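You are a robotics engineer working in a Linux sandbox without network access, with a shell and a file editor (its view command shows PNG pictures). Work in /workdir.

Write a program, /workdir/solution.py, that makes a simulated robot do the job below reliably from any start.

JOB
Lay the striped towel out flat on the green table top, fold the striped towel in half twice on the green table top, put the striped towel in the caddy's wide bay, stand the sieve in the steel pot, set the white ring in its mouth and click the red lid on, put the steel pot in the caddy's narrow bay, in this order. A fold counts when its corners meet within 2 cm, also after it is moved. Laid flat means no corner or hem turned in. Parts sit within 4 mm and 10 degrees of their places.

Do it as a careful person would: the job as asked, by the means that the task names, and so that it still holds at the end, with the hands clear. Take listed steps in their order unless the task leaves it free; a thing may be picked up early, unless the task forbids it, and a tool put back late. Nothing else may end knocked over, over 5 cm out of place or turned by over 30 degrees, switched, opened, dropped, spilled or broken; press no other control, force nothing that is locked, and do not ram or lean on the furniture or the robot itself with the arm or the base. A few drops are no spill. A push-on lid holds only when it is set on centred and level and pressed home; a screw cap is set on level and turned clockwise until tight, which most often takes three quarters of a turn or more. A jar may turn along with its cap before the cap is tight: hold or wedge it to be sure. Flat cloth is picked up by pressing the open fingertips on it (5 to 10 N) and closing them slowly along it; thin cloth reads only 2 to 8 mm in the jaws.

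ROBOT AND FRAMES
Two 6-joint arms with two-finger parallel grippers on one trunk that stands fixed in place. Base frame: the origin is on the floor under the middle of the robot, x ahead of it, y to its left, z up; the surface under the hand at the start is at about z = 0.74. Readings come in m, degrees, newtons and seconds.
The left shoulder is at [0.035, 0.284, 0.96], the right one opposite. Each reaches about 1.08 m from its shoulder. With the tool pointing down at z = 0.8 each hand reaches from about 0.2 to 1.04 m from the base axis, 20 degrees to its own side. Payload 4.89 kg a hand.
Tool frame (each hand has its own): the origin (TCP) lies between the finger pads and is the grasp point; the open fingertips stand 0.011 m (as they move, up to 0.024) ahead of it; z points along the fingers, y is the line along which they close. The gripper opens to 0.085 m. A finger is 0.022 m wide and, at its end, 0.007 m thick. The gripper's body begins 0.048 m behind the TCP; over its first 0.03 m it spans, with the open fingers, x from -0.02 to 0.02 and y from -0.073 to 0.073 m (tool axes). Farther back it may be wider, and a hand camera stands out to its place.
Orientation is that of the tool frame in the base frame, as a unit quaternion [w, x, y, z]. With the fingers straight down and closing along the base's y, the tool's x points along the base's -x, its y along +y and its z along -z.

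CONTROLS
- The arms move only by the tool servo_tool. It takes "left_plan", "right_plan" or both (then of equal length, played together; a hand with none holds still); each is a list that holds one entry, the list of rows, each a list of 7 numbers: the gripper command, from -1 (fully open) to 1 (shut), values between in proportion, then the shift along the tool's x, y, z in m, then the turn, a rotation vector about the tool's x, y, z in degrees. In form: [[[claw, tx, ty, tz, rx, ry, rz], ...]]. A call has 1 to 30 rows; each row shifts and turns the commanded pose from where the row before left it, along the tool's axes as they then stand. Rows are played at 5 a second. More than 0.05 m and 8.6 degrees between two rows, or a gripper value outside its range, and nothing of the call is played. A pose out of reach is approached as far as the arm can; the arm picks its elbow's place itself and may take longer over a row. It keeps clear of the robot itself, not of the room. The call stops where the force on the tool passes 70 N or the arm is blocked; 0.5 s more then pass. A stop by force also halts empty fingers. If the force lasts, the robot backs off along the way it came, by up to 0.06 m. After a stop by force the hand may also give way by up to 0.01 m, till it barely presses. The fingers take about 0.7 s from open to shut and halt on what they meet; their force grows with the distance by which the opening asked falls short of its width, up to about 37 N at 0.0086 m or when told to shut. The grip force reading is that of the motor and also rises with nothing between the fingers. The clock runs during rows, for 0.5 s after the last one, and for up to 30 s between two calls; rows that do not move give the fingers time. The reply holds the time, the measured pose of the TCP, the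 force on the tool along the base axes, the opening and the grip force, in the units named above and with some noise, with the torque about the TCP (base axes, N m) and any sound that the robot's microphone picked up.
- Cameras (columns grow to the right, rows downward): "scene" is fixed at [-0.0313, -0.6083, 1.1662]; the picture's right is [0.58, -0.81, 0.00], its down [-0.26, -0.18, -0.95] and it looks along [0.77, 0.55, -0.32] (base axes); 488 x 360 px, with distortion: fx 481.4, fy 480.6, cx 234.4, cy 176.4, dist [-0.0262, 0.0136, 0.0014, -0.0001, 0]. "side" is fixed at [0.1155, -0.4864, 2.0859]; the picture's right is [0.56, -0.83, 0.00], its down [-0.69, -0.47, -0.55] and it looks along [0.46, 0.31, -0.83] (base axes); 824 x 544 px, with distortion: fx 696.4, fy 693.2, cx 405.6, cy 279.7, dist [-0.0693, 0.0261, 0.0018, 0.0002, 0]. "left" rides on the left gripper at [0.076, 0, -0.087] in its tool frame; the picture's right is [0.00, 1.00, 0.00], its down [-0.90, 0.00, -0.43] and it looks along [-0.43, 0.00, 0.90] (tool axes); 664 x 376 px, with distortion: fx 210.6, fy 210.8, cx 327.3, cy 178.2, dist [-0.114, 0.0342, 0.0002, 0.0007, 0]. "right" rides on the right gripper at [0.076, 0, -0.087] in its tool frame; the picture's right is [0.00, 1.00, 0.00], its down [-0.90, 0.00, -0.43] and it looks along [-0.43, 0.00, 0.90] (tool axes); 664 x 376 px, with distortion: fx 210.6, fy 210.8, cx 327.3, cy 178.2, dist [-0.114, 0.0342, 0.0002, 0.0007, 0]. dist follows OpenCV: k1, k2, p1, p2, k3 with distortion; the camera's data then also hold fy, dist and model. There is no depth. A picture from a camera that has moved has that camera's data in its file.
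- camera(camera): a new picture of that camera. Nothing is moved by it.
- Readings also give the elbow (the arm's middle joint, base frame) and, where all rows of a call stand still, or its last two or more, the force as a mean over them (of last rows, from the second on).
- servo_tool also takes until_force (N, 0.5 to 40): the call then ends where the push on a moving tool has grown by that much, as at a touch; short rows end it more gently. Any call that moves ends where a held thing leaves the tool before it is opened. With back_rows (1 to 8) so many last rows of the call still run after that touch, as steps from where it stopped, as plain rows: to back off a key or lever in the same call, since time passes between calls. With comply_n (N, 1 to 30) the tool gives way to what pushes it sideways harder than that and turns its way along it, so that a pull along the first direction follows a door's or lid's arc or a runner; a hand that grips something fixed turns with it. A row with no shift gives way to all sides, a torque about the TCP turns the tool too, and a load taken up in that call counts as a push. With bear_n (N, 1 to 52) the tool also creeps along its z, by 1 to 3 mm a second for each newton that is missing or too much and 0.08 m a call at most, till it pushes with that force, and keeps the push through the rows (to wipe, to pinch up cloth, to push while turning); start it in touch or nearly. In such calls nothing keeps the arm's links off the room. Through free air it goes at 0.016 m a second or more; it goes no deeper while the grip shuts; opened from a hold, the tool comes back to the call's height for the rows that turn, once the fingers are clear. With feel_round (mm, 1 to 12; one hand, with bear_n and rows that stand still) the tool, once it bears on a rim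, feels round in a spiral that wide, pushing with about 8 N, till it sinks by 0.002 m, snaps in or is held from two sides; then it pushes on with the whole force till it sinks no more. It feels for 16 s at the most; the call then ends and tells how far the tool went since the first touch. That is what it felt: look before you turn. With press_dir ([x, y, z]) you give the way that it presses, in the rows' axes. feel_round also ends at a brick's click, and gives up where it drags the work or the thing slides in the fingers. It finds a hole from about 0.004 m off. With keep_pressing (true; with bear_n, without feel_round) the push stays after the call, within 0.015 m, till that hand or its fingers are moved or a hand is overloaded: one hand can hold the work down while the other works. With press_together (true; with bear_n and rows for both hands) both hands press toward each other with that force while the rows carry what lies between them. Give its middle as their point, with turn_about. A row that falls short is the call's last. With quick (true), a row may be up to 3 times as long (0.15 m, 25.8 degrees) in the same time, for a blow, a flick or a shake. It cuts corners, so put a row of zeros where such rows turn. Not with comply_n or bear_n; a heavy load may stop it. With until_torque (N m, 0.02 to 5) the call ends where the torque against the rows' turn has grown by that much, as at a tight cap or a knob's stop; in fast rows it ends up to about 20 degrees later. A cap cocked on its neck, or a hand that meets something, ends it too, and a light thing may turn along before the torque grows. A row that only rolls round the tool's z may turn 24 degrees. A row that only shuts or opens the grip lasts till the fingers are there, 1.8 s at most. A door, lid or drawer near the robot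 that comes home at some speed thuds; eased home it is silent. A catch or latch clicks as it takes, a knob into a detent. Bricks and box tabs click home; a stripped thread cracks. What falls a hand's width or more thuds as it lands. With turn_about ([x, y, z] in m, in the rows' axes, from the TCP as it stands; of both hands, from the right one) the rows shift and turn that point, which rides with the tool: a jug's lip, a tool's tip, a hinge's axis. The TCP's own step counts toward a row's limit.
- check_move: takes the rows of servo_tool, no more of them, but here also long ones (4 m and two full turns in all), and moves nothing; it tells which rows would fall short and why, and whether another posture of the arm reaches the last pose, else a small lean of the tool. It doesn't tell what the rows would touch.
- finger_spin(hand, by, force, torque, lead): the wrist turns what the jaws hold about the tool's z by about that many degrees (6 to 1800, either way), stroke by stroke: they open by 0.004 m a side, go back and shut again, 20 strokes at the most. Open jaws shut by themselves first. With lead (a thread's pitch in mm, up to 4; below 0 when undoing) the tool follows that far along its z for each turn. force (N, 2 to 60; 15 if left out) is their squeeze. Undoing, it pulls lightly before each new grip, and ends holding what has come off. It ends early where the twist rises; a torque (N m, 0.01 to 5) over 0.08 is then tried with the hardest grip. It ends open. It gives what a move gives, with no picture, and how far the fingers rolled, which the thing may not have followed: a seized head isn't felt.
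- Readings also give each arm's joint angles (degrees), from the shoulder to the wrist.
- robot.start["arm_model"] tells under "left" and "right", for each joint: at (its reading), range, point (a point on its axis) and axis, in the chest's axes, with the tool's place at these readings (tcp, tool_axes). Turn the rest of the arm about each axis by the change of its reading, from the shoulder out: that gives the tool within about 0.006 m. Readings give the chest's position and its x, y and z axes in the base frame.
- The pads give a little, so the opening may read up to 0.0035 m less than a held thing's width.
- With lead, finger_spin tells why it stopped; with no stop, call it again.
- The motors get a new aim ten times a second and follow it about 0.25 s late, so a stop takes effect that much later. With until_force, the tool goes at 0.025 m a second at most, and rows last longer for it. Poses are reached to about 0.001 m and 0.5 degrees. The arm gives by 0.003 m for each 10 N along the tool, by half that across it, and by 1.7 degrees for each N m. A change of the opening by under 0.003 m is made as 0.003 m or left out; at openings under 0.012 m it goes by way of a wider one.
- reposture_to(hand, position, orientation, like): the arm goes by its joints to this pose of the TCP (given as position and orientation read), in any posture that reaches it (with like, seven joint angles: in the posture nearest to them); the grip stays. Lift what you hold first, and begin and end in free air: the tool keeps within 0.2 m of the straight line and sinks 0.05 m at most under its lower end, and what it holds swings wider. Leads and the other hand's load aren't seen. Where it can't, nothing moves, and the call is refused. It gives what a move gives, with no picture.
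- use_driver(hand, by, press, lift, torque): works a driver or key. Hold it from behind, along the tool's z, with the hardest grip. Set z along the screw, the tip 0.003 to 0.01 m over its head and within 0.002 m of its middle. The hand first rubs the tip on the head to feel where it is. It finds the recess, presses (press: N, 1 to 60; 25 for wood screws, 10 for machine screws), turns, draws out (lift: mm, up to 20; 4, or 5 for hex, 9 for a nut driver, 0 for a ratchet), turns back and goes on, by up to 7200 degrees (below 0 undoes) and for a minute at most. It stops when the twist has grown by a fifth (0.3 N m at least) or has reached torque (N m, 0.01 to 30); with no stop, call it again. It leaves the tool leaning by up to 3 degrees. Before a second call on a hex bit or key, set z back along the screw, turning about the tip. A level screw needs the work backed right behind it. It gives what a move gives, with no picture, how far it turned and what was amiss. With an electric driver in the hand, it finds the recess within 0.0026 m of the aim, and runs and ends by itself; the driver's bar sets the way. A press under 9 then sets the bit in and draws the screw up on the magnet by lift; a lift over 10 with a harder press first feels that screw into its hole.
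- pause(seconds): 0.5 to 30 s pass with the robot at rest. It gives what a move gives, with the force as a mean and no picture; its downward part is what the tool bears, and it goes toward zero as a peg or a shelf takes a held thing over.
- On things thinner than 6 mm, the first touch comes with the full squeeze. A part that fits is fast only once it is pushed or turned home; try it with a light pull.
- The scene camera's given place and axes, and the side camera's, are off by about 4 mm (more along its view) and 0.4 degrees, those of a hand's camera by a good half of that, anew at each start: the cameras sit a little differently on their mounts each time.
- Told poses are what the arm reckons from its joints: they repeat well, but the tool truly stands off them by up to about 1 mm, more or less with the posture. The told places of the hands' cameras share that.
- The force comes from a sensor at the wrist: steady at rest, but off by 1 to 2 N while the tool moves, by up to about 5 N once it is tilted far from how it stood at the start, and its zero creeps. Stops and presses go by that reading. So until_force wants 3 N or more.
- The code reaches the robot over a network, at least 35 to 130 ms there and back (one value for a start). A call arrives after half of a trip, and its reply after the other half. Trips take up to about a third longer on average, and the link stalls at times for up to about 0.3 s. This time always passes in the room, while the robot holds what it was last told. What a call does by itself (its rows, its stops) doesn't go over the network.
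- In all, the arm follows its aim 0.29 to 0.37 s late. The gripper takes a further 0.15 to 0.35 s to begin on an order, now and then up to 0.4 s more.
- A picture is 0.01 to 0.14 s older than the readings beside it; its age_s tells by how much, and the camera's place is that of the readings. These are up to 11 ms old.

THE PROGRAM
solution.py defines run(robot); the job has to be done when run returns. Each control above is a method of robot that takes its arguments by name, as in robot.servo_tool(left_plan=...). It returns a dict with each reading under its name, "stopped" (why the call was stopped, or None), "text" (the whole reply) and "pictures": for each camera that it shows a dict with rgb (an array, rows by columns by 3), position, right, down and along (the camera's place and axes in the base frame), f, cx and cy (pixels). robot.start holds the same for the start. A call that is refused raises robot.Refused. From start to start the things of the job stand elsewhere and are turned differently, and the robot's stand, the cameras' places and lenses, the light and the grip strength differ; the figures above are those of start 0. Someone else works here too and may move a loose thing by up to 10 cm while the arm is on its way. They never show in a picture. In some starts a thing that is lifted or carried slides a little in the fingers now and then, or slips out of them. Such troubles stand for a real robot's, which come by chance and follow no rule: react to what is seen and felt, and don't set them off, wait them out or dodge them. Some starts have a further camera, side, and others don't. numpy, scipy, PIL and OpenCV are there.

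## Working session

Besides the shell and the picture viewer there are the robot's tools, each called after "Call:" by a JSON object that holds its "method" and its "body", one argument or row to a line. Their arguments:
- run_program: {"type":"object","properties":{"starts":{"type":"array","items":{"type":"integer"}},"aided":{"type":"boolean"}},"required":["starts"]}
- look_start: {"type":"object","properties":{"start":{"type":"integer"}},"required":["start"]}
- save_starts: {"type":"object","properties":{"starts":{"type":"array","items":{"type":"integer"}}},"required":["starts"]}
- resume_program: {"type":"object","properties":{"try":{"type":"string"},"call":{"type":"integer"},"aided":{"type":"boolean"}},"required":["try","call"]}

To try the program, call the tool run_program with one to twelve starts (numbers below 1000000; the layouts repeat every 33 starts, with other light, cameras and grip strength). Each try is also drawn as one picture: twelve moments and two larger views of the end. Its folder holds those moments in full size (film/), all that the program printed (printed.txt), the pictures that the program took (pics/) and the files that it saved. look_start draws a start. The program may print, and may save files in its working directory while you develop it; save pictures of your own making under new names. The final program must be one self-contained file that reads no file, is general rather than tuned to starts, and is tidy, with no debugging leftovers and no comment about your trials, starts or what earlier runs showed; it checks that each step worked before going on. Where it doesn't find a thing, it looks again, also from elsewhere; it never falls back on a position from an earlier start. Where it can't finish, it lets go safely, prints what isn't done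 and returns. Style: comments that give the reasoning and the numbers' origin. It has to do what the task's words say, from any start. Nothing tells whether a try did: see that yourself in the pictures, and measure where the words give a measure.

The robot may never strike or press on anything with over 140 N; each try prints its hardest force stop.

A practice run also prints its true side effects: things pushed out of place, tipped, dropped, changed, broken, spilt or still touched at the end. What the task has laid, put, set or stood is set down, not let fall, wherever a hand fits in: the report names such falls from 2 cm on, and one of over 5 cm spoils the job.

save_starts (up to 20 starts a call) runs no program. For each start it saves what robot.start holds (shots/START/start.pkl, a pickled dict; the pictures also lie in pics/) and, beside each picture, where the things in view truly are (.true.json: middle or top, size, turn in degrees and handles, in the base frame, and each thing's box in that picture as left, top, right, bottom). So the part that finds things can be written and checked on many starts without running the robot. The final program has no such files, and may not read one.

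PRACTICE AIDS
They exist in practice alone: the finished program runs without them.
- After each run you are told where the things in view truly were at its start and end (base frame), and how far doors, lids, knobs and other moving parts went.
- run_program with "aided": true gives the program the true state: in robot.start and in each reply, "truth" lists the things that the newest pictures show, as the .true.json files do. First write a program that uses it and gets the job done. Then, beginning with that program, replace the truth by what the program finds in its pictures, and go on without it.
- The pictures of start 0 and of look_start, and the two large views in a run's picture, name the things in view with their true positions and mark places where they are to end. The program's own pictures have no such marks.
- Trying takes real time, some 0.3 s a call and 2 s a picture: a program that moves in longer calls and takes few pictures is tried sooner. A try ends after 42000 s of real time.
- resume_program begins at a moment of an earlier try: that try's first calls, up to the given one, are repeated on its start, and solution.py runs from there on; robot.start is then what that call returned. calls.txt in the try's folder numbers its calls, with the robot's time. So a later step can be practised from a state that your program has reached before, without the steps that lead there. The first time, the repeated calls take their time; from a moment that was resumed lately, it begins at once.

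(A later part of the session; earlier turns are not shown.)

```bash
cd /workdir; cat src/d_towel.py
```

```text
# ----------------------------------------------------------------------------------------------
# Handling the towel
# ----------------------------------------------------------------------------------------------

INSET = 0.018       # from the corner along the hem, so that the 22 mm finger is wholly on the cloth
LAYER = 0.002       # the towel's thickness
PRESSED = 0.0007    # and what is left of that under a fingertip or in the jaws
OVERHANG = {1: 0.019, 2: 0.0205, 4: 0.0235}     # over the table's edge, by layers; 0.04 would hang straight down
LEAST_GRIP = {1: 0.001, 2: 0.0021, 4: 0.0033}   # a little under what the jaws read on that many layers
GAP = 0.005         # between the table's edge and the fingertips that take the overhang
ABOVE = 0.012       # the fingertips' height over the cloth when they let a hem go
RIGHT_HANDS_REACH = 0.24    # the y up to which the right arm keeps 7 cm from the parked left one
TIME_FOR_TOWEL = 1500       # seconds, after which it isn't begun again; one pass takes about 250
AHEAD = np.array([1.0, 0.0])
PARKED = {"left": To((0.6, 0.42, 1.02), DOWN, OPEN), "right": To((0.62, -0.25, 1.02), DOWN, OPEN)}


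def tip_pose(xy, height, axes, opening=0.0):
    """The pose at which the fingertips' middle is over xy, and their lowest edge `height` over the table."""
    below = 0.011 * abs(axes[2, 0]) + (opening / 2 + 0.007) * abs(axes[2, 1])
    return at(xy, TABLE_Z + height + below) - tip_length(opening) * axes[:, 2], axes


def table_lean(hand, places, yaw):
    """The least lean about the closing line that brings the fingertips to the places, or None. A lean
    that lowers the hand's camera is kept to 22 degrees, which leaves it 7 cm up, clear of the caddy."""
    for lean in sorted(range(-44, 23, 2), key=abs):
        if all(reaches(hand, *tip_pose(xy, 0.01, hand_axes(yaw, lean))) for xy in places):
            return lean
    return None


def low_pose(hand, xy, height, yaw, opening=0.0):
    """Fingertips level, `height` over xy, and as upright as the reach allows."""
    p, axes = tip_pose(xy, height, hand_axes(yaw, table_lean(hand, [xy], yaw) or 0))
    return tip_pose(xy, height, within_reach(hand, p, axes), opening)


def hem_pose(hand, xy, height, lean, pointing, side):
    """For holding a hem by its faces: the fingers lean toward `pointing` (at 90 degrees they are level)
    and close in that same upright plane. `side` puts the camera on the right (1) or on the left (-1).
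    A lean back toward the robot is given up as far as the reach demands."""
    while True:
        axes = hand_axes(bearing(pointing) + 90 * side, lean, bearing(pointing))
        p = at(xy, TABLE_Z + height) - tip_length(0) * axes[:, 2]
        if lean >= 30 or reaches(hand, p, axes):
            return p, within_reach(hand, p, axes)
        lean += 1


class Hold:
    """Where a hand takes a near hem by its faces: `inset` in from the right (side 1) or left (-1) corner."""

    def __init__(self, hand, side, inset):
        self.hand, self.side, self.inset = hand, side, inset


class Pinch:
    """A place to pinch cloth. The inner finger comes down at `anchor` and stays there, so that the
    rest of the towel isn't pulled; the other comes down further along `outward` and sweeps in."""

    def __init__(self, hand, anchor, outward, opening, slack=45):
        self.hand, self.anchor, self.opening = hand, np.asarray(anchor, float), opening
        self.level = 0.0        # of what the cloth lies on, over the table
        # Of the two yaws that close along `outward`, first the one with the camera away from the other hand.
        ahead = radial(hand, anchor) + (20 if hand == "right" else -20)
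        square = ahead + wrap(bearing(outward) - 90 - ahead, 180)
        away = square + wrap(radial(hand, anchor) - square, 180)
        # Where reach is short, the closing line is turned so that the lean is away from the shoulder.
        yaws = [square + np.sign(away - square) * min(given, abs(away - square)) for given in range(0, slack + 1, 5)]
        yaws = [y for yaw in yaws for y in (yaw, yaw - 180 * np.sign(yaw - ahead))]
        # The last joint ends 175 degrees from the arm's heading.
        for self.yaw in [y for y in yaws if abs(y - arm_heading(hand, anchor)) < 165]:
            side = heading(self.yaw + 90)
            self.outward = side if side @ outward > 0 else -side
            self.lean = table_lean(hand, [self.anchor, self.anchor + self.outward * opening / 2], self.yaw)
            if self.lean is not None:
                break

    def possible(self):
        return self.lean is not None

    def ready(self):
        """The pose with the open fingertips just over the cloth."""
        axes = hand_axes(self.yaw, self.lean)
        return tip_pose(self.anchor + self.outward * self.opening / 2, self.level + 0.005, axes, self.opening)


def hem_pinch(hand, place, outward, bite):
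    """A pinch that takes `bite` of the hem at `place`; the outer finger starts just off the cloth."""
    return Pinch(hand, place - bite * outward, outward, bite + 0.006)


def hem_pinches(ends, bite=0.034):
    """Pinches for both hands at the left and the right end of a long hem."""
    left, right = ends
    along = unit(left.xy - right.xy)
    outward = -across(along) * np.sign(across(along) @ (left.short + right.short))
    return [hem_pinch(h, c.xy - s * along * (INSET if c.score else INSET + 0.005), outward, bite)
            for h, c, s in zip(HANDS, ends, (1, -1))]


def corner_pinch(hand, corner):
    """A pinch that straddles a corner 2.2 cm in from its tip, where it is as wide as the jaws."""
    centre, side = corner.xy + 0.022 * corner.inward, across(corner.inward)
    side = side * np.sign(side @ heading(radial(hand, centre)))
    pinch = Pinch(hand, centre, side, 0.044, slack=90)
    pinch.anchor = centre - pinch.outward * pinch.opening / 2
    return pinch


LONG_HEM = [Hold("left", -1, INSET), Hold("right", 1, INSET)]


def facing(hand, yaw, direction, wanted):
    """The yaw that turns a direction in the held cloth as wanted, as far as the wrist comfortably goes."""
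    ahead = 20 if hand == "right" else -10
    return ahead + np.clip(wrap(yaw + bearing(wanted) - bearing(direction) - ahead), -125, 125)


class TowelJob:
    def __init__(self, arms, find_caddy):
        self.arms, self.find_caddy = arms, find_caddy
        self.front = self.right = self.left = None      # the free part of the table
        self.middle = None                              # where the towel is laid out
        self.mount_errors = {}
        self.pinched = True         # whether the towel was last held by a pinch
        self.further = 0.0          # how much further than usual a hem is drawn over the edge
        self.bite = None            # how deep the hem that was taken there lies in the jaws

    def travel(self, ways):
        """Moves empty hands; those that are low first rise over the tallest thing on the table."""
        clear = TABLE_Z + 0.13
        now = {h: self.arms.aim[h][0] for h in ways}
        if any(p[2] < clear - 0.01 for p in now.values()):
            ways = {h: [To(at(now[h], max(now[h][2], clear)))] + way for h, way in ways.items()}
        if self.arms.move(ways, quick=True):
            return True
        # Arms that have come too near each other stay locked until the upper one moves off by itself.
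        upper = max(HANDS, key=lambda h: self.arms.aim[h][0][2])
        if "other arm" in self.arms.reply["text"] and not self.holding(upper):
            self.arms.move({upper: [PARKED[upper]]})
        return False

    def park(self, *hands):
        away = [h for h in hands if dist(self.arms.aim[h][0], PARKED[h].p) > 0.01 or self.arms.opening[h] < OPEN]
        if away:
            self.travel({h: [PARKED[h]] for h in away})

    # ---- looking

    def view(self, near, hand="left", height=1.05, park=True, layers=1):
        """A map from above. It is clear of the fingers from 0.19 behind `near` to 0.18 ahead of it."""
        ways = {h: [PARKED[h]] for h in HANDS if h != hand and park}
        self.travel({hand: [To(*view_pose(hand, near, height), OPEN), To()], **ways})
        return Map(self.arms.picture(hand), TABLE_Z + layers * LAYER)

    def close_up(self, hand):
        """A picture with the camera's place corrected. The hand's first one has to show its empty jaws shut."""
        picture = self.arms.picture(hand)
        if hand not in self.mount_errors:
            self.mount_errors[hand] = mount_error(picture)
            log('mount', hand, self.mount_errors[hand])  #DBG
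        return {**picture, "position": picture["position"] + self.mount_errors[hand] @ [picture["right"], picture["down"]]}

    def look(self, near, height=1.05, layers=1):
        """The towel as seen from above, from higher up or elsewhere if it isn't wholly in view."""
        lookouts = [(0.8, 0.25), (0.85, -0.15), (0.9, 0.1)]
        for attempt in range(5):
            hand = "right" if near[1] < 0 else "left"
            towel = Towel(self.view(near, hand, height + 0.03 * attempt, layers=layers))
            dbg_towel(towel)  #DBG
            if towel.found and (towel.whole or attempt >= 3):
                self.park("right")
                return towel
            if towel.found:
                near = (towel.rim.min(0) + towel.rim.max(0)) / 2
                near[0] = min(near[0] - 0.02 * attempt, 0.92)
            elif lookouts:
                near = lookouts.pop(0)
        raise Trouble("the towel wasn't found on the table")

    def survey(self):
        """Finds the towel, the table's front edge and the free stretch between the other things."""
        seen = [Towel(Map(self.arms.robot.start["pictures"][h])) for h in HANDS]
        near = max((t for t in seen if t.found), key=lambda t: t.area, default=None)
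        near = np.array([0.85, 0.2]) if near is None else near.centre
        towel = self.look(np.array([min(near[0] - 0.06, 0.86), near[1]]))
        things = towel.view.xy[sum(blobs(towel.obstacles, 0.0004 / towel.view.cell ** 2), np.zeros_like(towel.mask))]
        self.front = self.view((0.78, towel.centre[1]), height=1.0, layers=0).front_edge(towel.centre[1])
        ys = things[(things[:, 0] > self.front + 0.02) & (things[:, 0] < self.front + 0.4), 1]
        self.right = max(ys[ys < towel.centre[1]], default=towel.centre[1] - 0.3)
        self.left = min(ys[ys > towel.centre[1]], default=towel.centre[1] + 0.3)
        # The right hand is the one short of reach, so the towel goes only 6 cm clear of that side.
        self.middle = np.array([self.front + 0.035 + TOWEL_SHORT / 2, self.right + 0.065 + TOWEL_LONG / 2])
        log('survey', self.front, self.right, self.left, self.middle)  #DBG
        return towel

    # ---- taking hold and letting go

    def hover(self, *pinches):
        ways = {}
        for pinch in pinches:
            p, axes = pinch.ready()
            ways[pinch.hand] = [To(p - 0.05 * axes[:, 2] + 0.015 * UP, axes, pinch.opening), To()]
        return self.travel(ways)

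    def pinch(self, *pinches):
        """From hovering, presses the open fingertips on the cloth and closes them along it. True if
        every hand then holds cloth; if not, all have let go."""
        arms, down, shut = self.arms, {}, {}
        for pinch in pinches:
            p, axes = pinch.ready()
            down[pinch.hand] = [To(p + 0.012 * UP, axes, rows=2), To(p)]
            p = p - 0.004 * UP
            sweep = pinch.opening / 2 * at(pinch.outward, 0)
            # The gripper follows about a row later than the arm, so it is sent off a row earlier.
            shut[pinch.hand] = [To(p), To(), To(opening=0.8 * pinch.opening), To(p - 0.8 * sweep, opening=0, rows=4),
                                To(p - sweep), To(rows=2)]
        hands, self.pinched = list(down), True
        if arms.move(down):
            arms.move(shut, bear_n=7)
            if any(arms.width(h) > 0.012 for h in hands):
                arms.pause()
            if self.holding(*hands):
                return True
        arms.move({h: [To(arms.aim[h][0] + 0.012 * UP), To(opening=0.04), To(),
                       To(arms.aim[h][0] + 0.06 * UP, rows=2)] for h in hands})
        return False

    def holding(self, *hands):
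        """Cloth reads 2 to 8 mm in the jaws (a small loop less), empty jaws 0."""
        return all(0.0005 < self.arms.width(h) < 0.02 and self.arms.opening[h] == 0 for h in hands)

    def let_go(self, outward, length):
        """Opens a little and draws the jaws outward, so that the inner finger lays the held end over."""
        ways = {}
        for hand, direction in outward.items():
            p = self.arms.aim[hand][0] + length * at(direction, 0)
            ways[hand] = [To(opening=0.022), To(), To(p, rows=4), To(p + 0.05 * UP, rows=2)]
        self.arms.move(ways)

    # ---- spreading

    def yaw(self, hand):
        return tilt_and_yaw(hand, *self.arms.aim[hand])[1]

    def trail(self, hand, yaw):
        """Lifts the towel till it hangs free from one hand, then lowers it toward the left, so that
        its lowest corners trail behind. True if the hand still holds it."""
        arms, x, y = self.arms, self.front + 0.14, self.right + 0.11
        length = 0.42 if hand == "left" else max(0, RIGHT_HANDS_REACH - y)
        top = np.hypot(TOWEL_LONG, TOWEL_SHORT) + 0.04
        now = arms.aim[hand][0]
        # The way up is over the middle, so that a towel that slips falls on itself and not on the parts.
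        way = [To(at(now, max(now[2], TABLE_Z + 0.13))),
               To(*carry_pose(hand, (x, y + 0.11, max(now[2], TABLE_Z + 0.36)), yaw))]
        for part, height in ((0, top), (0.24, top - 0.08), (0.57, top - 0.2), (1, top - 0.36)):
            way.append(To(*carry_pose(hand, (x, y + part * length, TABLE_Z + height), yaw), rows=4))
        arms.move({hand: way})
        return self.holding(hand)

    def put_down(self, trailing=False):
        """With one hand or none left on the towel, it is laid along the table and let go."""
        arms = self.arms
        held = [h for h in HANDS if self.holding(h)]
        held = held[:1]
        self.travel({h: [To(opening=0.04), PARKED[h]] for h in HANDS if h not in held})
        for hand in held:
            if trailing or self.trail(hand, np.clip(self.yaw(hand), -90, 90)):
                xy = np.array([self.front + 0.14, np.clip(arms.aim[hand][0][1], self.right + 0.1, self.left - 0.1)])
                arms.move({hand: [To(*low_pose(hand, xy, 0.04, self.yaw(hand)), rows=4)]})
                self.let_go({hand: AHEAD}, 0.0)

    def hang_and_trail(self, corner):
        """Lifts the towel by one corner and trails it. The right hand takes a corner of the trailing
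        end, the one on the same long hem if it shows, and both lay the towel out."""
        arms = self.arms
        first = corner_pinch("left", corner)
        if not (self.hover(first) and self.pinch(first)):
            return
        yaw = facing("left", first.yaw, corner.inward, (0, -1))
< truncated lines 283-511 >
....055 + 0.005 * layers
        # Four layers that are gripped level and then bent up slide 8 mm on each other; gripped with
        # their ends bent up by 30 degrees, they come down again as they were.
        flattest = 60 if layers == 4 else 90
        near, under, shut, away = {}, {}, {}, {}
        for k, place in zip(holds, places):
            lean = next(a for a in range(flattest, 0, -2) if wrist_pitch(k.hand, *hem_pose(k.hand, place - 0.03 * inward, 0, a, inward, k.side)) < 268)

            def lower_finger(back, height, opening, rows, asked=None):
                p, axes = hem_pose(k.hand, place - back * inward, height, lean, inward, k.side)
                p = p + opening / 2 * axes[:, 1] * np.sign(axes[2, 1]) + (tip_length(0) - tip_length(opening)) * axes[:, 2]
                return To(p, axes, opening if asked is None else asked, rows)

            high = To(*hem_pose(k.hand, place - 0.04 * inward, 0.08, 35, inward, k.side), wide)
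            # The top is 25 mm thick; any lower, the fingertip could hook under it.
            near[k.hand] = [high, lower_finger(0.028, -0.023, wide, 2), To()]
            under[k.hand] = [lower_finger(-0.002, -0.023, wide, 3), To(), lower_finger(0, 0.001, wide, 4)]
            # The gripper follows some two rows later than the arm, so it is sent off as much earlier.
            shut[k.hand] = [To(opening=2 / 3 * wide, rows=2), lower_finger(0, 0.001, wide / 3, 4, 0), lower_finger(0, layers * LAYER / 2, 0, 2), To()]
            away[k.hand] = [To(opening=wide), To(at(place - 0.06 * inward, TABLE_Z + 0.01), rows=3), high]
            log('   lean', k.hand, lean)  #DBG
        arms.move(near, quick=True)
        if arms.move(under):
            dbg_pics(arms, list(under))  #DBG
            arms.move(shut)
            dbg_pics(arms, list(under))  #DBG
            if any(arms.width(h) > 0.0065 for h in shut):
                arms.pause()
            # A hem that drooped too far has rolled up in the jaws and reads 9 mm or more. Too little
            # means that a layer was too short to be caught.
            rolled = max(map(arms.width, shut)) > 0.0065 + 0.0005 * layers
            if not rolled and min(map(arms.width, shut)) > LEAST_GRIP[layers]:
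                self.further = 0.0
                return True
            self.further = np.clip(self.further + (-0.003 if rolled else 0.003), -0.005, 0.006)
        arms.move(away)
        return False

    @staticmethod
    def lift(hold, place, inward, height, ahead=0.0):
        """The way up from the edge. The fingers keep in line with the cloth, which hangs as a chain does."""
        return [To(*hem_pose(hold.hand, place + ahead * h / height * inward, h, lean, inward, hold.side), rows=3)
                for h, lean in ((0.03, 48), (0.075, 28), (height, 12))]

    def set_down(self, hands, way):
        """Opens and draws the jaws off a hem that is held just over its place. The lower finger lays it over."""
        arms, way = self.arms, 0.028 * unit(way)
        arms.move({h: [To(opening=0.02), To(), To(arms.aim[h][0] + way, rows=4), To(arms.aim[h][0] + way + 0.05 * UP, rows=2)]
                   for h in hands})

    # ---- folding

    def fold_over(self, towel, holds, layers, beyond):
        """Folds the near end of the towel onto its far end, and `beyond` past it."""
        arms, level = self.arms, TABLE_Z + layers * LAYER
        near_right, near_left, far_left, far_right = towel.frame()
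        depth = (far_left + far_right - near_left - near_right) / 2
        inward, half = unit(depth), dist(depth, 0) / 2
        places = self.take_at_edge(holds, [near_right if k.side > 0 else near_left for k in holds], depth, layers)
        if not places:
            return
        inward = AHEAD if len(holds) > 1 else inward
        along, hands = across(inward), [k.hand for k in holds]
        free = half - self.bite

        def station(k, xy, height, lean, rows):
            return To(*hem_pose(k.hand, xy, 2 * layers * LAYER + height, lean, inward, k.side), rows=rows)

        ways = {}
        for k, p in zip(holds, places):
            # Lifting the hem by half the length draws the far end in, so the crease comes 3 cm from the edge.
            crease = p + (0.03 + GAP) * inward
            ways[k.hand] = self.lift(k, p, inward, 1.08 * half) + [
                station(k, crease + 0.25 * free * inward, 0.93 * free, -5, 3),
                station(k, crease + 0.55 * free * inward, 0.68 * free, -20, 3),
                station(k, crease + (free - 0.04) * inward, 0.055, -30, 3), To()]
        if not (arms.move(ways) and self.holding(*hands)):
            return self.put_down()
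        # The lower corners are in view now, and each hand goes by its own.
        ways, corners = {}, []
        for k, p in zip(holds, places):
            guess = p + (0.03 + GAP + half) * inward - k.side * k.inset * along
            corner = corner_near(self.close_up(k.hand), guess, inward - k.side * along, level, self.front)
            corners.append(guess if corner is None else corner)
            # The sag of the overhang draws its corners in by 3 mm before the jaws close. The curve that
            # the cloth hangs in puts the hem 2 mm further; the right hand, less leant, leaves it 2 mm short.
            short = 0.002 if k.hand == "right" else -0.002
            end = corners[-1] + k.side * (k.inset - 0.003) * along + (beyond + short - self.bite) * inward
            ways[k.hand] = [station(k, end - 0.01 * inward, ABOVE + 0.02, -30, 3), station(k, end, ABOVE, -30, 3), To()]
            log('release', k.hand, end, np.degrees(np.arcsin(ways[k.hand][1].axes[0, 2])))  #DBG
        arms.move(ways)
        dbg_pics(arms, hands)  #DBG
        self.set_down(hands, at(inward, 0))
        dbg_pics(arms, hands)  #DBG
        if layers == 1:
            self.stroke(holds, corners)

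    def stroke(self, holds, corners):
        """Passes the fingertips outward over the corners of the first fold, as one that has stayed curled
        up would be turned in by the second. They keep 5 mm over flat cloth, which the pads would drag."""
        ways = {}
        for k, corner in zip(holds, corners):
            outward = unit([1, -k.side])
            ways[k.hand] = [To(*low_pose(k.hand, corner - back * outward, 2 * LAYER + height, 90 * k.side), 0, rows)
                            for back, height, rows in ((0.055, 0.04, 3), (0.055, 0.011, 2), (0.035, 0.005, 2), (0.008, 0.005, 2), (0.008, 0.05, 2))]
        self.arms.move(ways)

    def fold(self, towel, holds, layers, beyond=0.0):
        """Gives the towel after a fold, which is tried again as long as it leaves the towel as it was."""
        for _ in range(3):
            self.fold_over(towel, holds, layers, beyond)
            towel = self.look(np.array([self.front + 0.135, towel.centre[1]]), 1.02 if layers == 1 else 0.98, 2 * layers)
            if not (self.laid_out(towel) if layers == 1 else self.end_on(towel)):
                break
        return towel

    @staticmethod
    def end_on(towel):
        """Whether the towel is folded once and points at the table's edge."""
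        near_right, _, _, far_right = towel.frame()
        return towel.shaped(2) and far_right[0] - near_right[0] > 0.92 * TOWEL_LONG

    def corner_height(self, towel):
        """How high the four corners stand after the second fold. From above, one that has curled up
        looks flat; seen from 22 degrees over the table, it stands out against the green."""
        corner, axes = towel.frame()[3], hand_axes(0, 45)
        self.travel({"left": [To(at(corner - 0.2 * AHEAD, TABLE_Z + 0.08) - axes @ EYE, axes), To()]})
        height = height_at(self.close_up("left"), corner)
        log('height', height)  #DBG
        return height

    def turn_strip(self, towel):
        """Turns the once folded towel under both hands, so that its right end comes to the table's edge."""
        near_right, near_left, far_left, far_right = towel.frame()
        length = (near_left + far_left - near_right - far_right) / 2
        start, span = (near_right + far_right) / 2 + 0.045 * unit(length), dist(length, 0) - 0.08
        # The left arm has to pass the right wrist. In the arm model that leaves 6 cm at least if the
        # strip ends at this y, 8 degrees askew, and each hand presses 2.2 cm to its own side.
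        y, askew, aside = np.clip(0.17, self.right + 0.1, self.left - 0.15), 8, 0.022
        paths = {"left": [], "right": []}
        for part in np.linspace(0, 1, 6):
            angle = bearing(length) + part * (askew - bearing(length))
            along = heading(angle)
            # The end's near corner slides along just behind the edge.
            x = self.front + 0.01 + along @ [0.045, TOWEL_SHORT / 4]
            xy = start + [min(1, 2 * part), part] * (np.array([x, y]) - start)
            paths["right"].append((xy - aside * across(along), angle))
            paths["left"].append((xy + span * along + aside * across(along), angle))
        self.over({h: path[0] for h, path in paths.items()}, 2, 0.05)
        self.slide(paths, 2)
        return self.look(np.array([self.front + 0.22, y + 0.02]), 1.13, 2)

    # ---- putting away

    def turn_packet(self, towel):
        """Turns the folded towel under the left hand's open fingertips until its hems face the table's
        edge. Carried by its crease, its layers would fan out and come down up to 15 mm apart."""
        for _ in range(3):
            if not towel.shaped(4) or self.hems_on(towel):
                break
            by = wrap(180 - bearing(towel.open_end()))
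            goal = np.array([self.front + 0.035 + TOWEL_LONG / 4, np.clip(0.15, self.right + 0.16, self.left - 0.16)])
            # The wrist turns as far to the one side of straight ahead as to the other.
            yaws = np.linspace(-by / 2, by / 2, 2 + int(abs(by)) // 50)
            path = [(towel.centre, yaws[0])] + [(goal, yaw) for yaw in yaws[1:]]
            self.over({"left": path[0]}, 4, 0.07)
            self.slide({"left": path}, 4)
            towel = self.look(goal, 0.98, 4)
            log('TURNED2', by)  #DBG
        return towel

    @staticmethod
    def hems_on(towel):
        """Whether the towel is folded twice and lies with its hems square to the table's edge."""
        return towel.shaped(4) and towel.open_end() @ AHEAD < -0.993 and towel.centre[1] < RIGHT_HANDS_REACH

    def carry_to(self, towel, caddy):
        """Lays the folded towel in the wide bay, crease first. False if it wasn't lifted."""
        arms = self.arms
        near_right, near_left, far_left, far_right = towel.frame()
        depth = (far_left + far_right - near_left - near_right) / 2
        inward, length, width = unit(depth), dist(depth, 0), dist(near_left + far_left, near_right + far_right) / 2
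        # As near to the four corners, which are on the left, as it can be held and still hang straight.
        aside = 0.012
        hold = Hold("right", -1, width / 2 - aside)
        places = self.take_at_edge([hold], [near_left], depth, 4)
        if not places:
            return False
        along = across(caddy.narrow_side)
        along = along * np.sign(along[0])
        hang = length - self.bite
        # The fingertips end 57 mm from the near wall, leaning by 22 degrees at most. That leaves the
        # crease 1 cm short of the far wall, and the finger's links clear of a pot in front of the caddy.
        end = caddy.wide_bay - (WIDE_BAY_SIZE[0] / 2 - 0.057) * along + aside * across(along)

        def station(ahead, height, lean, rows):
            return To(*hem_pose("right", end + ahead * along, CADDY_FLOOR + height, lean, along, hold.side), rows=rows)

        # The crease is carried 9 cm high, over the tallest of the parts.
        way = self.lift(hold, places[0], inward, hang + 0.02, ahead=0.1)
        way.append(To(*hem_pose("right", places[0] + 0.14 * inward, hang + 0.09, 5, inward, hold.side), rows=3))
        way += [station(0.22, hang + 0.085, 5, 14), To(rows=2)]
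        if arms.move({"right": way}) and self.holding("right"):
            dbg_pics(arms, ["right"])  #DBG
            # It comes down behind the far wall and is drawn in over it along the curve of a dragged
            # chain. With any slack, the lowest layer would bulge out backward and stay so.
            arms.move({"right": [station(0.22, hang + 0.005, 5, 4), station(0.18, 0.17, 10, 4), station(0.117, 0.13, 15, 4), station(0.06, 0.09, 22, 4),
                                 station(0.015, 0.048, 22, 4), station(0, 3 * LAYER + ABOVE, 22, 3), To()]})
            dbg_pics(arms, ["right"])  #DBG
            # The way back is upward, as the bay's wall is close behind.
            self.set_down(["right"], at(-along, 1))
            dbg_pics(arms, ["right"])  #DBG
        else:
            self.put_down()
        return True

    def stow(self, towel):
        """Gives the towel as it lies after it has been put in the wide bay, and whether it is neatly inside."""
        for _ in range(3):
            towel = self.turn_packet(towel)
            if not self.hems_on(towel):
                return towel, False
            self.park("left")
            if self.carry_to(towel, self.find_caddy()):
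                break
            towel = self.look(towel.centre, 0.98, 4)
        caddy = self.find_caddy()
        towel = Towel(Map(caddy.picture, TABLE_Z + CADDY_FLOOR + 4 * LAYER))
        dbg_towel(towel)  #DBG
        if towel.found and caddy.holds(towel.rim):
            return towel, towel.shaped(4)
        return self.look(self.middle), False

    # ---- the whole

    def do(self):
        """Whenever a check fails, the towel is shaken out and begun again."""
        towel = self.survey()
        for attempt in range(5):
            towel = self.spread(self.start_afresh(towel) if attempt else towel)
            log('FLAT')  #DBG
            towel = self.fold(towel, LONG_HEM, 1)
            log('FOLD1')  #DBG
            if not towel.shaped(2):
                continue
            towel = self.turn_strip(towel)
            log('TURNED')  #DBG
            if not self.end_on(towel):
                continue
            # One hand holds the end 4 cm from its loose corners; from its middle they would flop down
            # and be turned in. Laying the folded towel in the bay takes its upper half back by 3 mm;
            # most of that is given in advance.
            towel = self.fold(towel, [Hold("left", 1, 0.04)], 2, beyond=0.002)
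            log('FOLD2')  #DBG
            # The lowest corner is 1 mm up; with 1 cm between them sideways, the top one may stand this high.
            if not towel.shaped(4) or self.corner_height(towel) > 0.0175:
                continue
            towel, neat = self.stow(towel)
            log('STOWED', neat)  #DBG
            neat = neat and not (attempt == 0 and VAR.get('redo'))  #DBG
            if neat:
                return
        raise Trouble("the towel's corners don't meet")
```

```bash
cd /workdir; sed -n 270,515p src/d_towel.py
```

```text
            if trailing or self.trail(hand, np.clip(self.yaw(hand), -90, 90)):
                xy = np.array([self.front + 0.14, np.clip(arms.aim[hand][0][1], self.right + 0.1, self.left - 0.1)])
                arms.move({hand: [To(*low_pose(hand, xy, 0.04, self.yaw(hand)), rows=4)]})
                self.let_go({hand: AHEAD}, 0.0)

    def hang_and_trail(self, corner):
        """Lifts the towel by one corner and trails it. The right hand takes a corner of the trailing
        end, the one on the same long hem if it shows, and both lay the towel out."""
        arms = self.arms
        first = corner_pinch("left", corner)
        if not (self.hover(first) and self.pinch(first)):
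            return
        yaw = facing("left", first.yaw, corner.inward, (0, -1))
        if not self.trail("left", yaw):
            return self.put_down()
        end = Towel(self.view((self.front + 0.17, self.right + 0.19), "right", 1.0, park=False))
        dbg_towel(end)  #DBG
        if not end.found:
            return self.put_down(trailing=True)
        held = arms.aim["left"][0][:2]
        tip = end.tip(end.rim[end.rim[:, 1].argmin()])
        corners = [c for c in end.corners() if c.score > 0.4 and c.xy[1] < tip.xy[1] + 0.14]
        on_hem = [c for c in corners if c.xy[1] > tip.xy[1] + 0.035 and unit(held - c.xy) @ c.long > 0.8]
        choice = on_hem + [c for c in corners if c.xy[1] < tip.xy[1] + 0.035] + [tip]
        # The hands keep 22 cm apart, and both fingers have to come down on the table.
        pinches = [corner_pinch("right", c) for c in choice if c.xy[1] < held[1] - 0.22 and c.xy[0] > self.front + 0.01]
        second = next((p for p in pinches if p.possible()), None)
        log('trail', [(c.xy.round(3).tolist(), round(float(c.score), 2)) for c in choice], 'on_hem', len(on_hem), second and (second.yaw, second.lean))  #DBG
        if not (second and self.hover(second) and self.pinch(second) and self.holding("left")):
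            return self.put_down(trailing=True)
        self.lay({"left": yaw, "right": second.yaw}, min(dist(arms.aim["left"][0], arms.aim["right"][0]) - 0.03, 0.42))

    def lay(self, yaws, span, bite=0.034, stretch=True):
        """Lifts the towel clear with both hands, pulls it taut between them, lets it hang in front of
        the table and draws it back on over the edge, which combs out what has curled in."""
        arms, end = self.arms, self.middle[0] + TOWEL_SHORT / 2 - bite - 0.45 * ABOVE

        def both(x, height, rows=1):
            places = {h: np.array([x, self.middle[1] + s * span / 2]) for h, s in zip(HANDS, (1, -1))}
            return {h: To(*low_pose(h, places[h], height, yaws[h]), rows=rows) for h in HANDS}

        def play(*stations, **options):
            return arms.move({h: [s[h] for s in stations] for h in HANDS}, **options)

        rise = {h: To(arms.aim[h][0] + max(0, TABLE_Z + 0.12 - arms.aim[h][0][2]) * UP) for h in HANDS}
        if not (play(rise, both(self.front + 0.1, 0.3, 5)) and self.holding(*HANDS)):
            return self.put_down()
        if stretch:
            span = 0.45
            play(both(self.front + 0.1, 0.3), until_force=3)
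            # A hem gives about 4 mm for each newton; all but a little of that is handed back.
            pull = (arms.force("right")[1] - arms.force("left")[1]) / 2
            tips = [arms.aim[h][0] + tip_length(0) * arms.aim[h][1][:, 2] for h in HANDS]
            span = tips[0][1] - tips[1][1] - 0.004 * max(0, pull - 0.7)
            log('span', span, pull)  #DBG
        if not self.holding(*HANDS):
            return self.put_down()
        # Held closer together than a long hem's ends, it would hang too deep to come back on in full.
        out = [both(self.front - 0.07, 0.26), both(self.front - 0.06, 0.1, 4)] if span > 0.32 else [both(self.front + 0.05, 0.42)]
        back = [both(end - 0.11, 0.09, 7), both(end - 0.04, 0.04, 3), both(end, ABOVE, 3)]
        if not (play(*out, *back) and self.holding(*HANDS)):
            return self.put_down()
        self.let_go({h: AHEAD for h in HANDS}, bite + 0.45 * ABOVE)

    def lay_by_faces(self, left, right, inward):
        """Takes the near hem by its faces and lays the towel out from it. False if it wasn't touched."""
        log('hem', 'faces', left, right)  #DBG
        places = self.take_at_edge(LONG_HEM, [left, right], TOWEL_SHORT * inward, 1)
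        if places:
            self.pinched = False
            self.arms.move({k.hand: self.lift(k, p, AHEAD, 0.2) for k, p in zip(LONG_HEM, places)})
            self.lay({"left": -90, "right": 90}, dist(*places), self.bite, stretch=False)
        return places is not None

    def lay_by_hem(self, ends):
        """Takes the two ends of a long hem and lays the towel out from it."""
        left, right = ends
        # Two clean corners a full hem apart need no stretching.
        clean = min(c.score for c in ends) > 0.45 and dist(left.xy, right.xy) > TOWEL_LONG - 0.005
        inward = unit(left.short + right.short)
        if clean and inward[0] > 0.95 and self.in_lane(left.xy, right.xy) and self.lay_by_faces(left.xy, right.xy, inward):
            return
        pinches = hem_pinches(ends)
        log('hem', clean, [(c.xy.round(3).tolist(), round(float(c.score), 2)) for c in ends], [(round(p.yaw), p.lean) for p in pinches])  #DBG
        if all(p.possible() for p in pinches) and self.hover(*pinches) and self.pinch(*pinches):
            swing = 90 - bearing(left.xy - right.xy)
            self.lay({p.hand: p.yaw + swing for p in pinches}, dist(pinches[0].anchor, pinches[1].anchor), stretch=not clean)

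    def in_lane(self, left, right):
        """Whether hands at these two places keep clear of the other things on the table."""
        return self.right + 0.015 < right[1] and left[1] < self.left - 0.015

    def fetch(self, towel):
        """Brings the towel back from the caddy or from among the parts. It is pinched where it is
        widest, at a height that is found by touch, and lifted straight up until it hangs free."""
        arms = self.arms
        depth = cv2.distanceTransform(towel.mask.astype(np.uint8), cv2.DIST_L2, 3)
        widest = towel.view.xy[depth > 0.9 * depth.max()]
        centre = widest[np.linalg.norm(widest - towel.centre, axis=1).argmin()]
        side = across(heading(radial("right", centre)))
        pinch = Pinch("right", centre - 0.022 * side, side, 0.044)
        if not pinch.possible():
            raise Trouble("the towel lies out of reach")
        pinch.level = 0.03
        self.park("left")
        self.hover(pinch)
        p = pinch.ready()[0]
        arms.move({"right": [To(p + 0.04 * UP), To(p - 0.04 * UP)]}, until_force=3)
        pinch.level += arms.pose("right")[0][2] - p[2] + 0.005
        log('fetch', centre, pinch.level)  #DBG
        if self.pinch(pinch):
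            arms.move({"right": [To(*carry_pose("right", at(arms.aim["right"][0], TABLE_Z + 0.48), pinch.yaw))]})
            self.put_down()

    def start_afresh(self, towel):
        """Hangs the towel by a corner and lays it down again; gives it as it then lies."""
        corners = [c for c in towel.corners() + towel.tips()
                   if c.xy[0] > self.front + 0.02 and c.xy[1] > self.right and corner_pinch("left", c).possible()]
        if corners:
            log('hang', corners[0].xy, corners[0].score)  #DBG
            self.hang_and_trail(corners[0])
        else:
            self.fetch(towel)
        return self.look(self.middle)

    def iron(self, corner, outward):
        """Presses the shut fingertips on the cloth 7 cm in from a corner and opens them toward it. The
        inner finger holds the towel while the outer one lays over what has curled up there."""
        arms, hand = self.arms, "left" if corner[1] > self.middle[1] else "right"
        sweep = Pinch(hand, corner - 0.068 * outward, outward, 0.07)
        if not sweep.possible():
            return
        # Pressing alike, the outer finger would take the towel along. Rolled so, it ends 1.5 mm higher.
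        axes = turn(at(across(sweep.outward), 0), -1.2) @ hand_axes(sweep.yaw, sweep.lean)

        def station(opening, height, rows, asked):
            return To(*tip_pose(sweep.anchor + sweep.outward * opening / 2, height, axes, opening), asked, rows)

        if self.travel({hand: [station(0, 0.06, 1, 0), To()], **{h: [PARKED[h]] for h in HANDS if h != hand}}):
            arms.move({hand: [station(0, 0.02, 2, 0), station(0, 0.005, 2, 0)]})
            # The gripper follows about a row later than the arm, so it is sent off a row earlier.
            way = [station(w, -0.001, 1, min(w + 0.01, 0.07)) for w in np.linspace(0, 0.07, 8)]
            arms.move({hand: [station(0, -0.001, 1, 0), To(rows=2)] + way + [To(rows=2)]}, bear_n=7)
            dbg_pics(arms, [hand])  #DBG
            arms.move({hand: [station(0.07, 0.015, 1, 0.07), station(0.07, 0.06, 1, 0.07)]})

    def laid_out(self, towel):
        """Whether the towel is flat, with a long hem to the table's edge and clear of the other things."""
        near_right, near_left = towel.frame()[:2]
        return towel.shaped(1) and near_left[1] - near_right[1] > 0.95 * TOWEL_LONG and self.in_lane(near_left, near_right)

    def spread(self, towel):
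        """Lays the towel out from a long hem until it is flat. Where none shows, or where that has
        stopped helping, it is hung by a corner and laid out afresh."""
        patience, smoothings = 4, 3
        while self.arms.reply["time_s"] < TIME_FOR_TOWEL:
            if self.laid_out(towel):
                if not (self.pinched and smoothings):
                    return towel
                # Pinched corners stay standing up by 1 to 2 cm. Laid over, they are drawn flat.
                near_right, near_left, far_left, far_right = towel.frame()
                self.lay_by_faces(near_left, near_right, unit(far_left + far_right - near_left - near_right))
                towel, smoothings = self.look(self.middle), smoothings - 1
                continue
            before = towel.area
            hems = [e for e in towel.long_hems(towel.corners()) if all(p.possible() for p in hem_pinches(e))]
            if hems and patience > 0:
                self.lay_by_hem(hems[0])
                towel = self.look(self.middle)
                patience -= 1 if towel.area > min(before + 0.008, 0.88 * TOWEL_LONG * TOWEL_SHORT) else 2
            else:
                towel, patience = self.start_afresh(towel), 4
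        raise Trouble("the towel doesn't lie flat")

    # ---- taking a hem by its faces. A pinch leaves a crease that stands up by 2 cm; this leaves none.

    def over(self, starts, layers, opening=0.0):
        """Brings the fingertips 5 cm over {hand: (xy, yaw)}."""
        return self.travel({h: [To(*low_pose(h, xy, layers * LAYER + 0.05, yaw, opening), opening), To()]
                            for h, (xy, yaw) in starts.items()})

    def slide(self, paths, layers):
        """Presses the fingertips on the cloth and slides it along {hand: [(xy, yaw), ...]}. The pads
        grip it better than the layers grip each other, and those better than the table."""
        arms = self.arms

        def station(hand, place, height, rows):
            return To(*low_pose(hand, place[0], layers * PRESSED + height, place[1], arms.opening[hand]), rows=rows)

        # bear_n creeps slowly, so the rows themselves go as deep as the arm gives under its 5 N.
        arms.move({h: [station(h, path[0], 0.02, 2), station(h, path[0], 0.005, 2)] for h, path in paths.items()})
        arms.move({h: [station(h, path[0], -0.001, 1), To(rows=2)] + [station(h, p, -0.001, 3) for p in path[1:]] + [To()]
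                   for h, path in paths.items()}, bear_n=5)
        arms.move({h: [To(arms.aim[h][0] + 0.015 * UP), To(arms.aim[h][0] + 0.06 * UP)] for h in paths})

    def take_at_edge(self, holds, corners, depth, layers):
        """Draws the near hem a little over the table's edge and takes it by its faces; `depth` leads
        from that hem to the far one. Gives the fingertips' places; [] if a grip was bad, None if a
        corner wasn't where it had been seen."""
        inward, along = unit(depth), across(unit(depth))
        yaws = [bearing(inward) + 90 * k.side for k in holds]
        # A single hand pulls on the middle of the folded towel's width, so as not to turn it.
        presses = [0.045 * inward + k.side * (0.025 if len(holds) > 1 else TOWEL_SHORT / 4) * along for k in holds]
        self.over({k.hand: (c + p, yaw) for k, c, p, yaw in zip(holds, corners, presses, yaws)}, layers)
        pictures = [self.close_up(k.hand) for k in holds]
        seen = [corner_near(picture, c, -inward - k.side * along, TABLE_Z + layers * LAYER, self.front)
                for picture, k, c in zip(pictures, holds, corners)]
        if any(s is None or dist(s, c) > 0.02 for s, c in zip(seen, corners)):
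            return None
        # Each hand goes by the edge as its own camera sees it.
        fronts = [edge_near(picture, self.front, s[1] - 0.03 * k.side) for picture, k, s in zip(pictures, holds, seen)]
        self.front = float(np.mean(fronts))
        grips = [s + k.side * k.inset * along for k, s in zip(holds, seen)]
        overhang = OVERHANG[layers] + self.further
        self.bite = overhang - GAP
        if len(holds) > 1:
            swing, y = -bearing(inward), (grips[0][1] + grips[1][1]) / 2
            goals = [np.array([x - overhang, y - k.side * dist(*grips) / 2]) for k, x in zip(holds, fronts)]
        else:
            # Askew, one side of the finger comes nearer to the edge than its middle.
            x = fronts[0] - overhang - 0.011 * abs(inward[1])
            swing, goals = 0, [grips[0] + (x - grips[0][0]) / inward[0] * inward]
        spin = turn(UP, swing)[:2, :2]
        paths = {k.hand: [(s + p, yaw), (goal + spin @ (s + p - grip), yaw + swing)]
                 for k, s, p, yaw, grip, goal in zip(holds, seen, presses, yaws, grips, goals)}
        self.slide(paths, layers)
        inward = spin @ inward
        places = [goal + self.bite * inward for goal in goals]
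        log('edge', fronts, [p.round(4).tolist() for p in places], bearing(inward))  #DBG
        if self.scoop(holds, places, inward, layers):
            return places
        # Pushed, cloth buckles, so it is pulled back on to the table by its far end.
        far = (dist(depth, 0) - 0.09) * inward
        paths = {h: [(path[-1][0] + far + k * inward, path[-1][1]) for k in (0, 0.045)] for h, path in paths.items()}
        self.over({h: path[0] for h, path in paths.items()}, layers)
        self.slide(paths, layers)
        return []

    def scoop(self, holds, places, inward, layers):
        """An overhanging hem droops by up to 45 degrees and doesn't slide on the pads. So the lower
        finger goes in under it, lifts it level, and stays there while the other comes down on it."""
        arms, wide = self.arms, 0.055 + 0.005 * layers
        # Four layers that are gripped level and then bent up slide 8 mm on each other; gripped with
        # their ends bent up by 30 degrees, they come down again as they were.
        flattest = 60 if layers == 4 else 90
        near, under, shut, away = {}, {}, {}, {}
```

```bash
cd /workdir; cat src/b_move.py src/y_main.py src/z_debug.py; cat dev/r2.py; cat dev/build.py
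```

```text
# ----------------------------------------------------------------------------------------------
# Moving
# ----------------------------------------------------------------------------------------------

class To:
    """A waypoint. What is left out stays as it is; `rows` is the least time, in fifths of a second."""

    def __init__(self, p=None, axes=None, opening=None, rows=1):
        self.p, self.axes, self.opening, self.rows = p, axes, opening, rows


class Arms:
    """Turns waypoints in the base frame into servo_tool's rows and keeps the latest readings."""

    def __init__(self, robot):
        self.robot, self.reply = robot, robot.start
        self.aim = {}
        self.aim_at_readings()
        self.opening = {h: min(OPEN, self.width(h)) for h in HANDS}
        self.opening = {h: 0.0 if self.reply[h + '_gripper_force'] > 20 else self.opening[h] for h in HANDS}  #DBG

    def aim_at_readings(self):
        self.aim.update({h: self.pose(h) for h in HANDS})

    def pose(self, hand):
        w, x, y, z = self.reply[hand + "_orientation"]
        return np.array(self.reply[hand + "_position"]), Rotation.from_quat([x, y, z, w]).as_matrix()

    def width(self, hand):
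        return self.reply[hand + "_gripper_width"]

    def force(self, hand):
        return np.array(self.reply.get(hand + "_mean force", self.reply[hand + "_ft_force"]))

    def heard(self):
        return " ".join(line for line in self.reply["text"].splitlines() if line.startswith("heard"))

    def picture(self, camera):
        reply = self.robot.camera(camera=camera)
        dbg_picture(camera, reply)  #DBG
        return reply["pictures"][camera]

    def pause(self, seconds=0.5):
        self.reply = self.robot.pause(seconds=seconds)
        dbg_call(self, 'pause', HANDS)  #DBG

    def rows(self, ways, quick):
        """The rows for {hand: [To, ...]}, with the hands' legs in step; the aims go along with them.

        Tilt and yaw are blended apart, which keeps the wrist off its stop, and wherever a pose on the
        way would be out of reach the hand leans until it isn't.
        """
        # A little under servo_tool's limits of 0.05 m and 8.6 degrees a row; quick rows may be longer.
        step, swing = (0.09, 20.0) if quick else (0.045, 8.3)
        rows = {h: [] for h in ways}

        def play(goals):
            spins = {h: Rotation.from_matrix(self.aim[h][1].T @ g[1]).as_rotvec(degrees=True) for h, g in goals.items()}
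            count = max(1, int(np.ceil(max(dist(s, 0) for s in spins.values()) / swing)))
            for hand, (p, axes, opening) in goals.items():
                shift, now = (p - self.aim[hand][0]) / count, self.aim[hand][1]
                for width in np.linspace(self.opening[hand], opening, count + 1)[1:]:
                    claw = np.clip(1 - 2 * width / OPEN, -1, 1)
                    rows[hand].append([float(v) for v in (claw, *(now.T @ shift), *(spins[hand] / count))])
                    now = now @ Rotation.from_rotvec(spins[hand] / count, degrees=True).as_matrix()
                self.aim[hand], self.opening[hand] = (p, axes), opening

        for i in range(max(map(len, ways.values()))):
            legs, count = {}, 1
            for hand, way in ways.items():
                to = way[i] if i < len(way) else To()
                start = (*self.aim[hand], self.opening[hand])
                end = [old if new is None else np.asarray(new, float) for old, new in zip(start, (to.p, to.axes, to.opening))]
                legs[hand] = [np.hstack([p, *tilt_and_yaw(hand, p, axes), width]) for p, axes, width in (start, end)]
                change = legs[hand][1] - legs[hand][0]
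                twist = np.hypot(np.degrees(dist(change[3:6], 0)), change[6])
                count = max(count, to.rows, int(np.ceil(max(dist(change[:3], 0) / step, 1.1 * twist / swing))))
            for part in np.linspace(0, 1, count + 1)[1:]:
                goals = {}
                for hand, (start, end) in legs.items():
                    x = start + part * (end - start)
                    axes = Rotation.from_rotvec(x[3:6]).as_matrix() @ hand_axes(x[6])
                    goals[hand] = x[:3], within_reach(hand, x[:3], axes, spare=0.006), x[7]
                play(goals)
        return rows

    def move(self, ways, **options):
        """Plays {hand: [To, ...]}. True if nothing cut the move short."""
        rows = self.rows(ways, options.get("quick"))
        whole = True
        for first in range(0, len(next(iter(rows.values()))), 30):
            plans = {h + "_plan": [r[first:first + 30]] for h, r in rows.items()}
            self.reply = self.robot.servo_tool(**plans, **options)
            dbg_call(self, f'{len(next(iter(plans.values()))[0])} rows {options or ""}', ways)  #DBG
            if self.reply["stopped"] or "out of reach" in self.reply["text"]:
                whole = False
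                break
        for hand in ways:
            # Rows go on from the robot's last aim, not from the reading, so the aim is only taken
            # from the reading where the two have parted by more than the arm's lag.
            p, axes = self.pose(hand)
            off = dist(p, self.aim[hand][0])
            twist = np.degrees(Rotation.from_matrix(axes.T @ self.aim[hand][1]).magnitude())
            if "bear_n" in options:
                self.aim[hand] = p + 0.0003 * options["bear_n"] * axes[:, 2], self.aim[hand][1]
            elif not whole or off > 0.008 or twist > 3:
                self.aim[hand] = p, axes
                whole = False
        return whole


# ----------------------------------------------------------------------------------------------
# The job
# ----------------------------------------------------------------------------------------------

def run(robot):
    VAR.update(variant())  #DBG
    arms = Arms(robot)
    pot = PotJob(arms)
    towel = TowelJob(arms, pot.find_caddy)
    steps = [("folding the towel and putting it in the wide bay", towel.do, towel.put_down),
             ("putting the pot together", pot.assemble, pot.let_go),
             ("putting the pot in the narrow bay", pot.stow, pot.let_go)]
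    for done, (_, step, let_go) in enumerate(steps):
        try:
            step()
        except (Trouble, robot.Refused) as trouble:
            print(f"Stopped, as {trouble}. Not done:", "; ".join(name for name, *_ in steps[done:]))
            log('TROUBLE', trouble)  #DBG
            arms.aim_at_readings()
            let_go()
            break
    else:
        print("The job is done.")
        log('DONE')  #DBG
    towel.park(*HANDS)
def draw_towel(t, corners=(), label='', marks=(), box=(0.58,1.14,-0.14,0.58), k=1.0):
    v=t.view; im=v.rgb[:,:,::-1].copy(); im[~v.seen]//=3
    im=cv2.resize(im,None,fx=k,fy=k,interpolation=cv2.INTER_CUBIC)
    P=lambda xy:(int(round(((xy[1]-v.origin[1])/v.cell+.5)*k-.5)),int(round(((xy[0]-v.origin[0])/v.cell+.5)*k-.5)))
    if t.found:
        cv2.polylines(im,[np.array([P(p) for p in t.rim])],True,(255,0,255),1)
        for c in corners:
            cv2.line(im,P(c.xy),P(c.xy+0.03*c.short),(0,0,255),1); cv2.line(im,P(c.xy),P(c.xy+0.05*c.long),(0,255,255),1)
            cv2.putText(im,f'{c.score:.2f}',P(c.xy-0.02*c.inward-[0,0.02]),0,0.35,(0,0,0),1)
    for m in marks: cv2.circle(im,P(m),3,(0,0,255),1)
    a=P((box[0],box[2])); b=P((box[1],box[3])); im=im[max(a[1],0):b[1],max(a[0],0):b[0]].copy()
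    cv2.putText(im,label,(3,12),0,0.4,(0,0,0),3); cv2.putText(im,label,(3,12),0,0.4,(0,255,255),1)
    return im


import time as _time, os as _os, json as _json
np.set_printoptions(precision=4, suppress=True, linewidth=200)
_DBG = {'n': 0, 't': 0.0, 'k': 0, 'quiet': False}
RESUME = False
VAR = {}
def log(*a):
    if _DBG['quiet']: return
    with open('log.txt', 'a') as f:
        print(*[np.round(x, 4).tolist() if isinstance(x, (np.ndarray, np.floating, float)) else x for x in a], file=f)
def dbg_call(arms, what, hands):
    r = arms.reply; _DBG['n'] += 1
    extra = [l for l in r['text'].split('\n') if not l.startswith(('left_', 'right_', 'chest', 'time_s')) and 'joints allow' not in l]
    log(f"[{_DBG['n']}] t={r['time_s']} +{r['time_s']-_DBG['t']:.1f} {what}", *[f"| {h[0]} {r[h+'_position']} e={np.round(1000*(arms.pose(h)[0]-arms.aim[h][0]),1).tolist()} F={np.round(arms.force(h),1).tolist()} w={r[h+'_gripper_width']}" for h in hands], *(['!!', r['stopped']] if r['stopped'] else []), *extra)
    _DBG['t'] = r['time_s']
    if r['time_s'] > VAR.get('limit', 1e9): VAR['limit'] = 1e9; raise Trouble('dev time limit')
def dbg_picture(camera, r):
    _DBG['n'] += 1; log(f"[{_DBG['n']}] cam {camera}")
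    _DBG['truth'] = {x['name']: x for x in r.get('truth', [])}
    for x in r.get('truth', []):
        if 'towel' in x['name'] and not _DBG.get('notowel'):
            c = np.array(x['own_corners']); d = lambda i, j: round(1000*dist(c[i], c[j]))
            log('   TRUE', c, 'open', x['lies_open'], 'top', x['top_z'], 'd01,23,03,12,02,13', [d(0,1), d(2,3), d(0,3), d(1,2), d(0,2), d(1,3)])
def dbg_truth(arms):
    if 'truth' in arms.robot.start: arms.picture('left')
def dbg_towel(t, name=''):
    _DBG['k'] += 1
    tr = _DBG.get('truth', {}).get('striped towel')
    cv2.imwrite(f"v{_DBG['n']:03d}.png", draw_towel(t, t.corners() if t.found else (), f"{_DBG['n']} {t.area/0.108:.2f}" if t.found else '', marks=tr['own_corners'] if tr else (), k=1.5))
_PN = {'sieve': 'brass sieve', 'ring': 'splash ring', 'lid': 'washer lid', 'pot': 'steel pot'}
def dbg_part(part, xy):
    t = _DBG.get('truth', {}).get(_PN[part.name])
    if t: log('   PART', part.name, 'err mm', np.round(1000*(xy - t['centre'][:2]), 1))
def dbg_parts(arms):
    if 'truth' not in arms.robot.start: return
    arms.picture('right')
    for k, n in _PN.items():
        t = _DBG['truth'].get(n)
        if t: log('   TRUE', k, t['centre'], t['tilt'], t['foot_top_z'])
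def dbg_pics(arms, cams):
    for c in cams:
        try: arms.picture(c)
        except Exception as e: log('nocam', c)
def dbg_corner(view, cloth, guess, corner, bare):
    tr = _DBG.get('truth', {}).get('striped towel')
    im = view.rgb[:, :, ::-1].copy(); k = 2
    im = cv2.resize(im, None, fx=k, fy=k, interpolation=cv2.INTER_CUBIC)
    P = lambda xy: (int(round(((xy[1]-view.origin[1])/view.cell+.5)*k-.5)), int(round(((xy[0]-view.origin[0])/view.cell+.5)*k-.5)))
    cv2.polylines(im, [np.array([P(p) for p in view.place(outline(cloth))])], True, (255, 0, 255), 1)
    cv2.circle(im, P(corner), 5, (0, 255, 255), 1)
    err = ''
    if tr:
        for c in tr['own_corners']: cv2.circle(im, P(c), 3, (0, 0, 255), 1)
        err = np.round(1000*min((corner - c[:2] for c in tr['own_corners']), key=np.linalg.norm))
    log('   corner', corner, 'vs guess', np.round(1000*(corner-guess)), 'vs true', err, 'bare', bare)
    cv2.imwrite(f"c{_DBG['n']:03d}.png", im)
def variant():
    import fcntl
    try:
        with open('/tmp/ctr','r+') as f:
            fcntl.flock(f,fcntl.LOCK_EX); v=int(f.read()); f.seek(0); f.write(str(v+1))
        out=_json.load(open('/tmp/var.json')); out=out[v%len(out)]
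    except Exception: out={}
    log(out); return out
def run(robot):
    VAR.update(variant())
    arms = Arms(robot)
    pot = PotJob(arms)
    job = TowelJob(arms, pot.find_caddy)
    job.front, job.right, job.left, *m = VAR['s']
    job.middle = np.array(m)
    def look():
        t = job.look(job.middle); cs = t.corners()
        sc = [max([k.score for k in cs if dist(k.xy, c) < 0.025], default=0) for c in t.frame()]
        log('SCORES', _DBG['n'], np.array(sc), t.misfit()); return t, sc
    t, sc = look()
    i = int(np.argmin(sc))
    for _ in range(2):
        f = t.frame(); c = f[i]; lo = unit(f[i ^ 1] - c); sh = unit(f[3 - i] - c)
        job.iron(c, -unit(lo + sh))
        t, sc = look()
    nr, nl, fl, fr = t.frame()
    job.lay_by_faces(nl, nr, unit(fl + fr - nl - nr))
    t, sc = look()
import sys,re
final='final' in sys.argv
main=[a for a in sys.argv[1:] if a.endswith('.py')] or ['src/y_main.py']
import glob
parts=sorted(f for f in glob.glob('/workdir/src/[0a-x]_*.py'))+main+([] if final else ['/workdir/src/z_debug.py'])
s=''
for f in parts:
    t=open(f).read()
    if final: t=''.join(l for l in t.splitlines(True) if not l.rstrip().endswith('#DBG'))
    s+=t.rstrip('\n')+'\n\n\n'
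s=s.rstrip('\n')+'\n'
compile(s,'solution.py','exec'); open('/workdir/solution.py','w').write(s); print(len(s.splitlines()),'lines')
```

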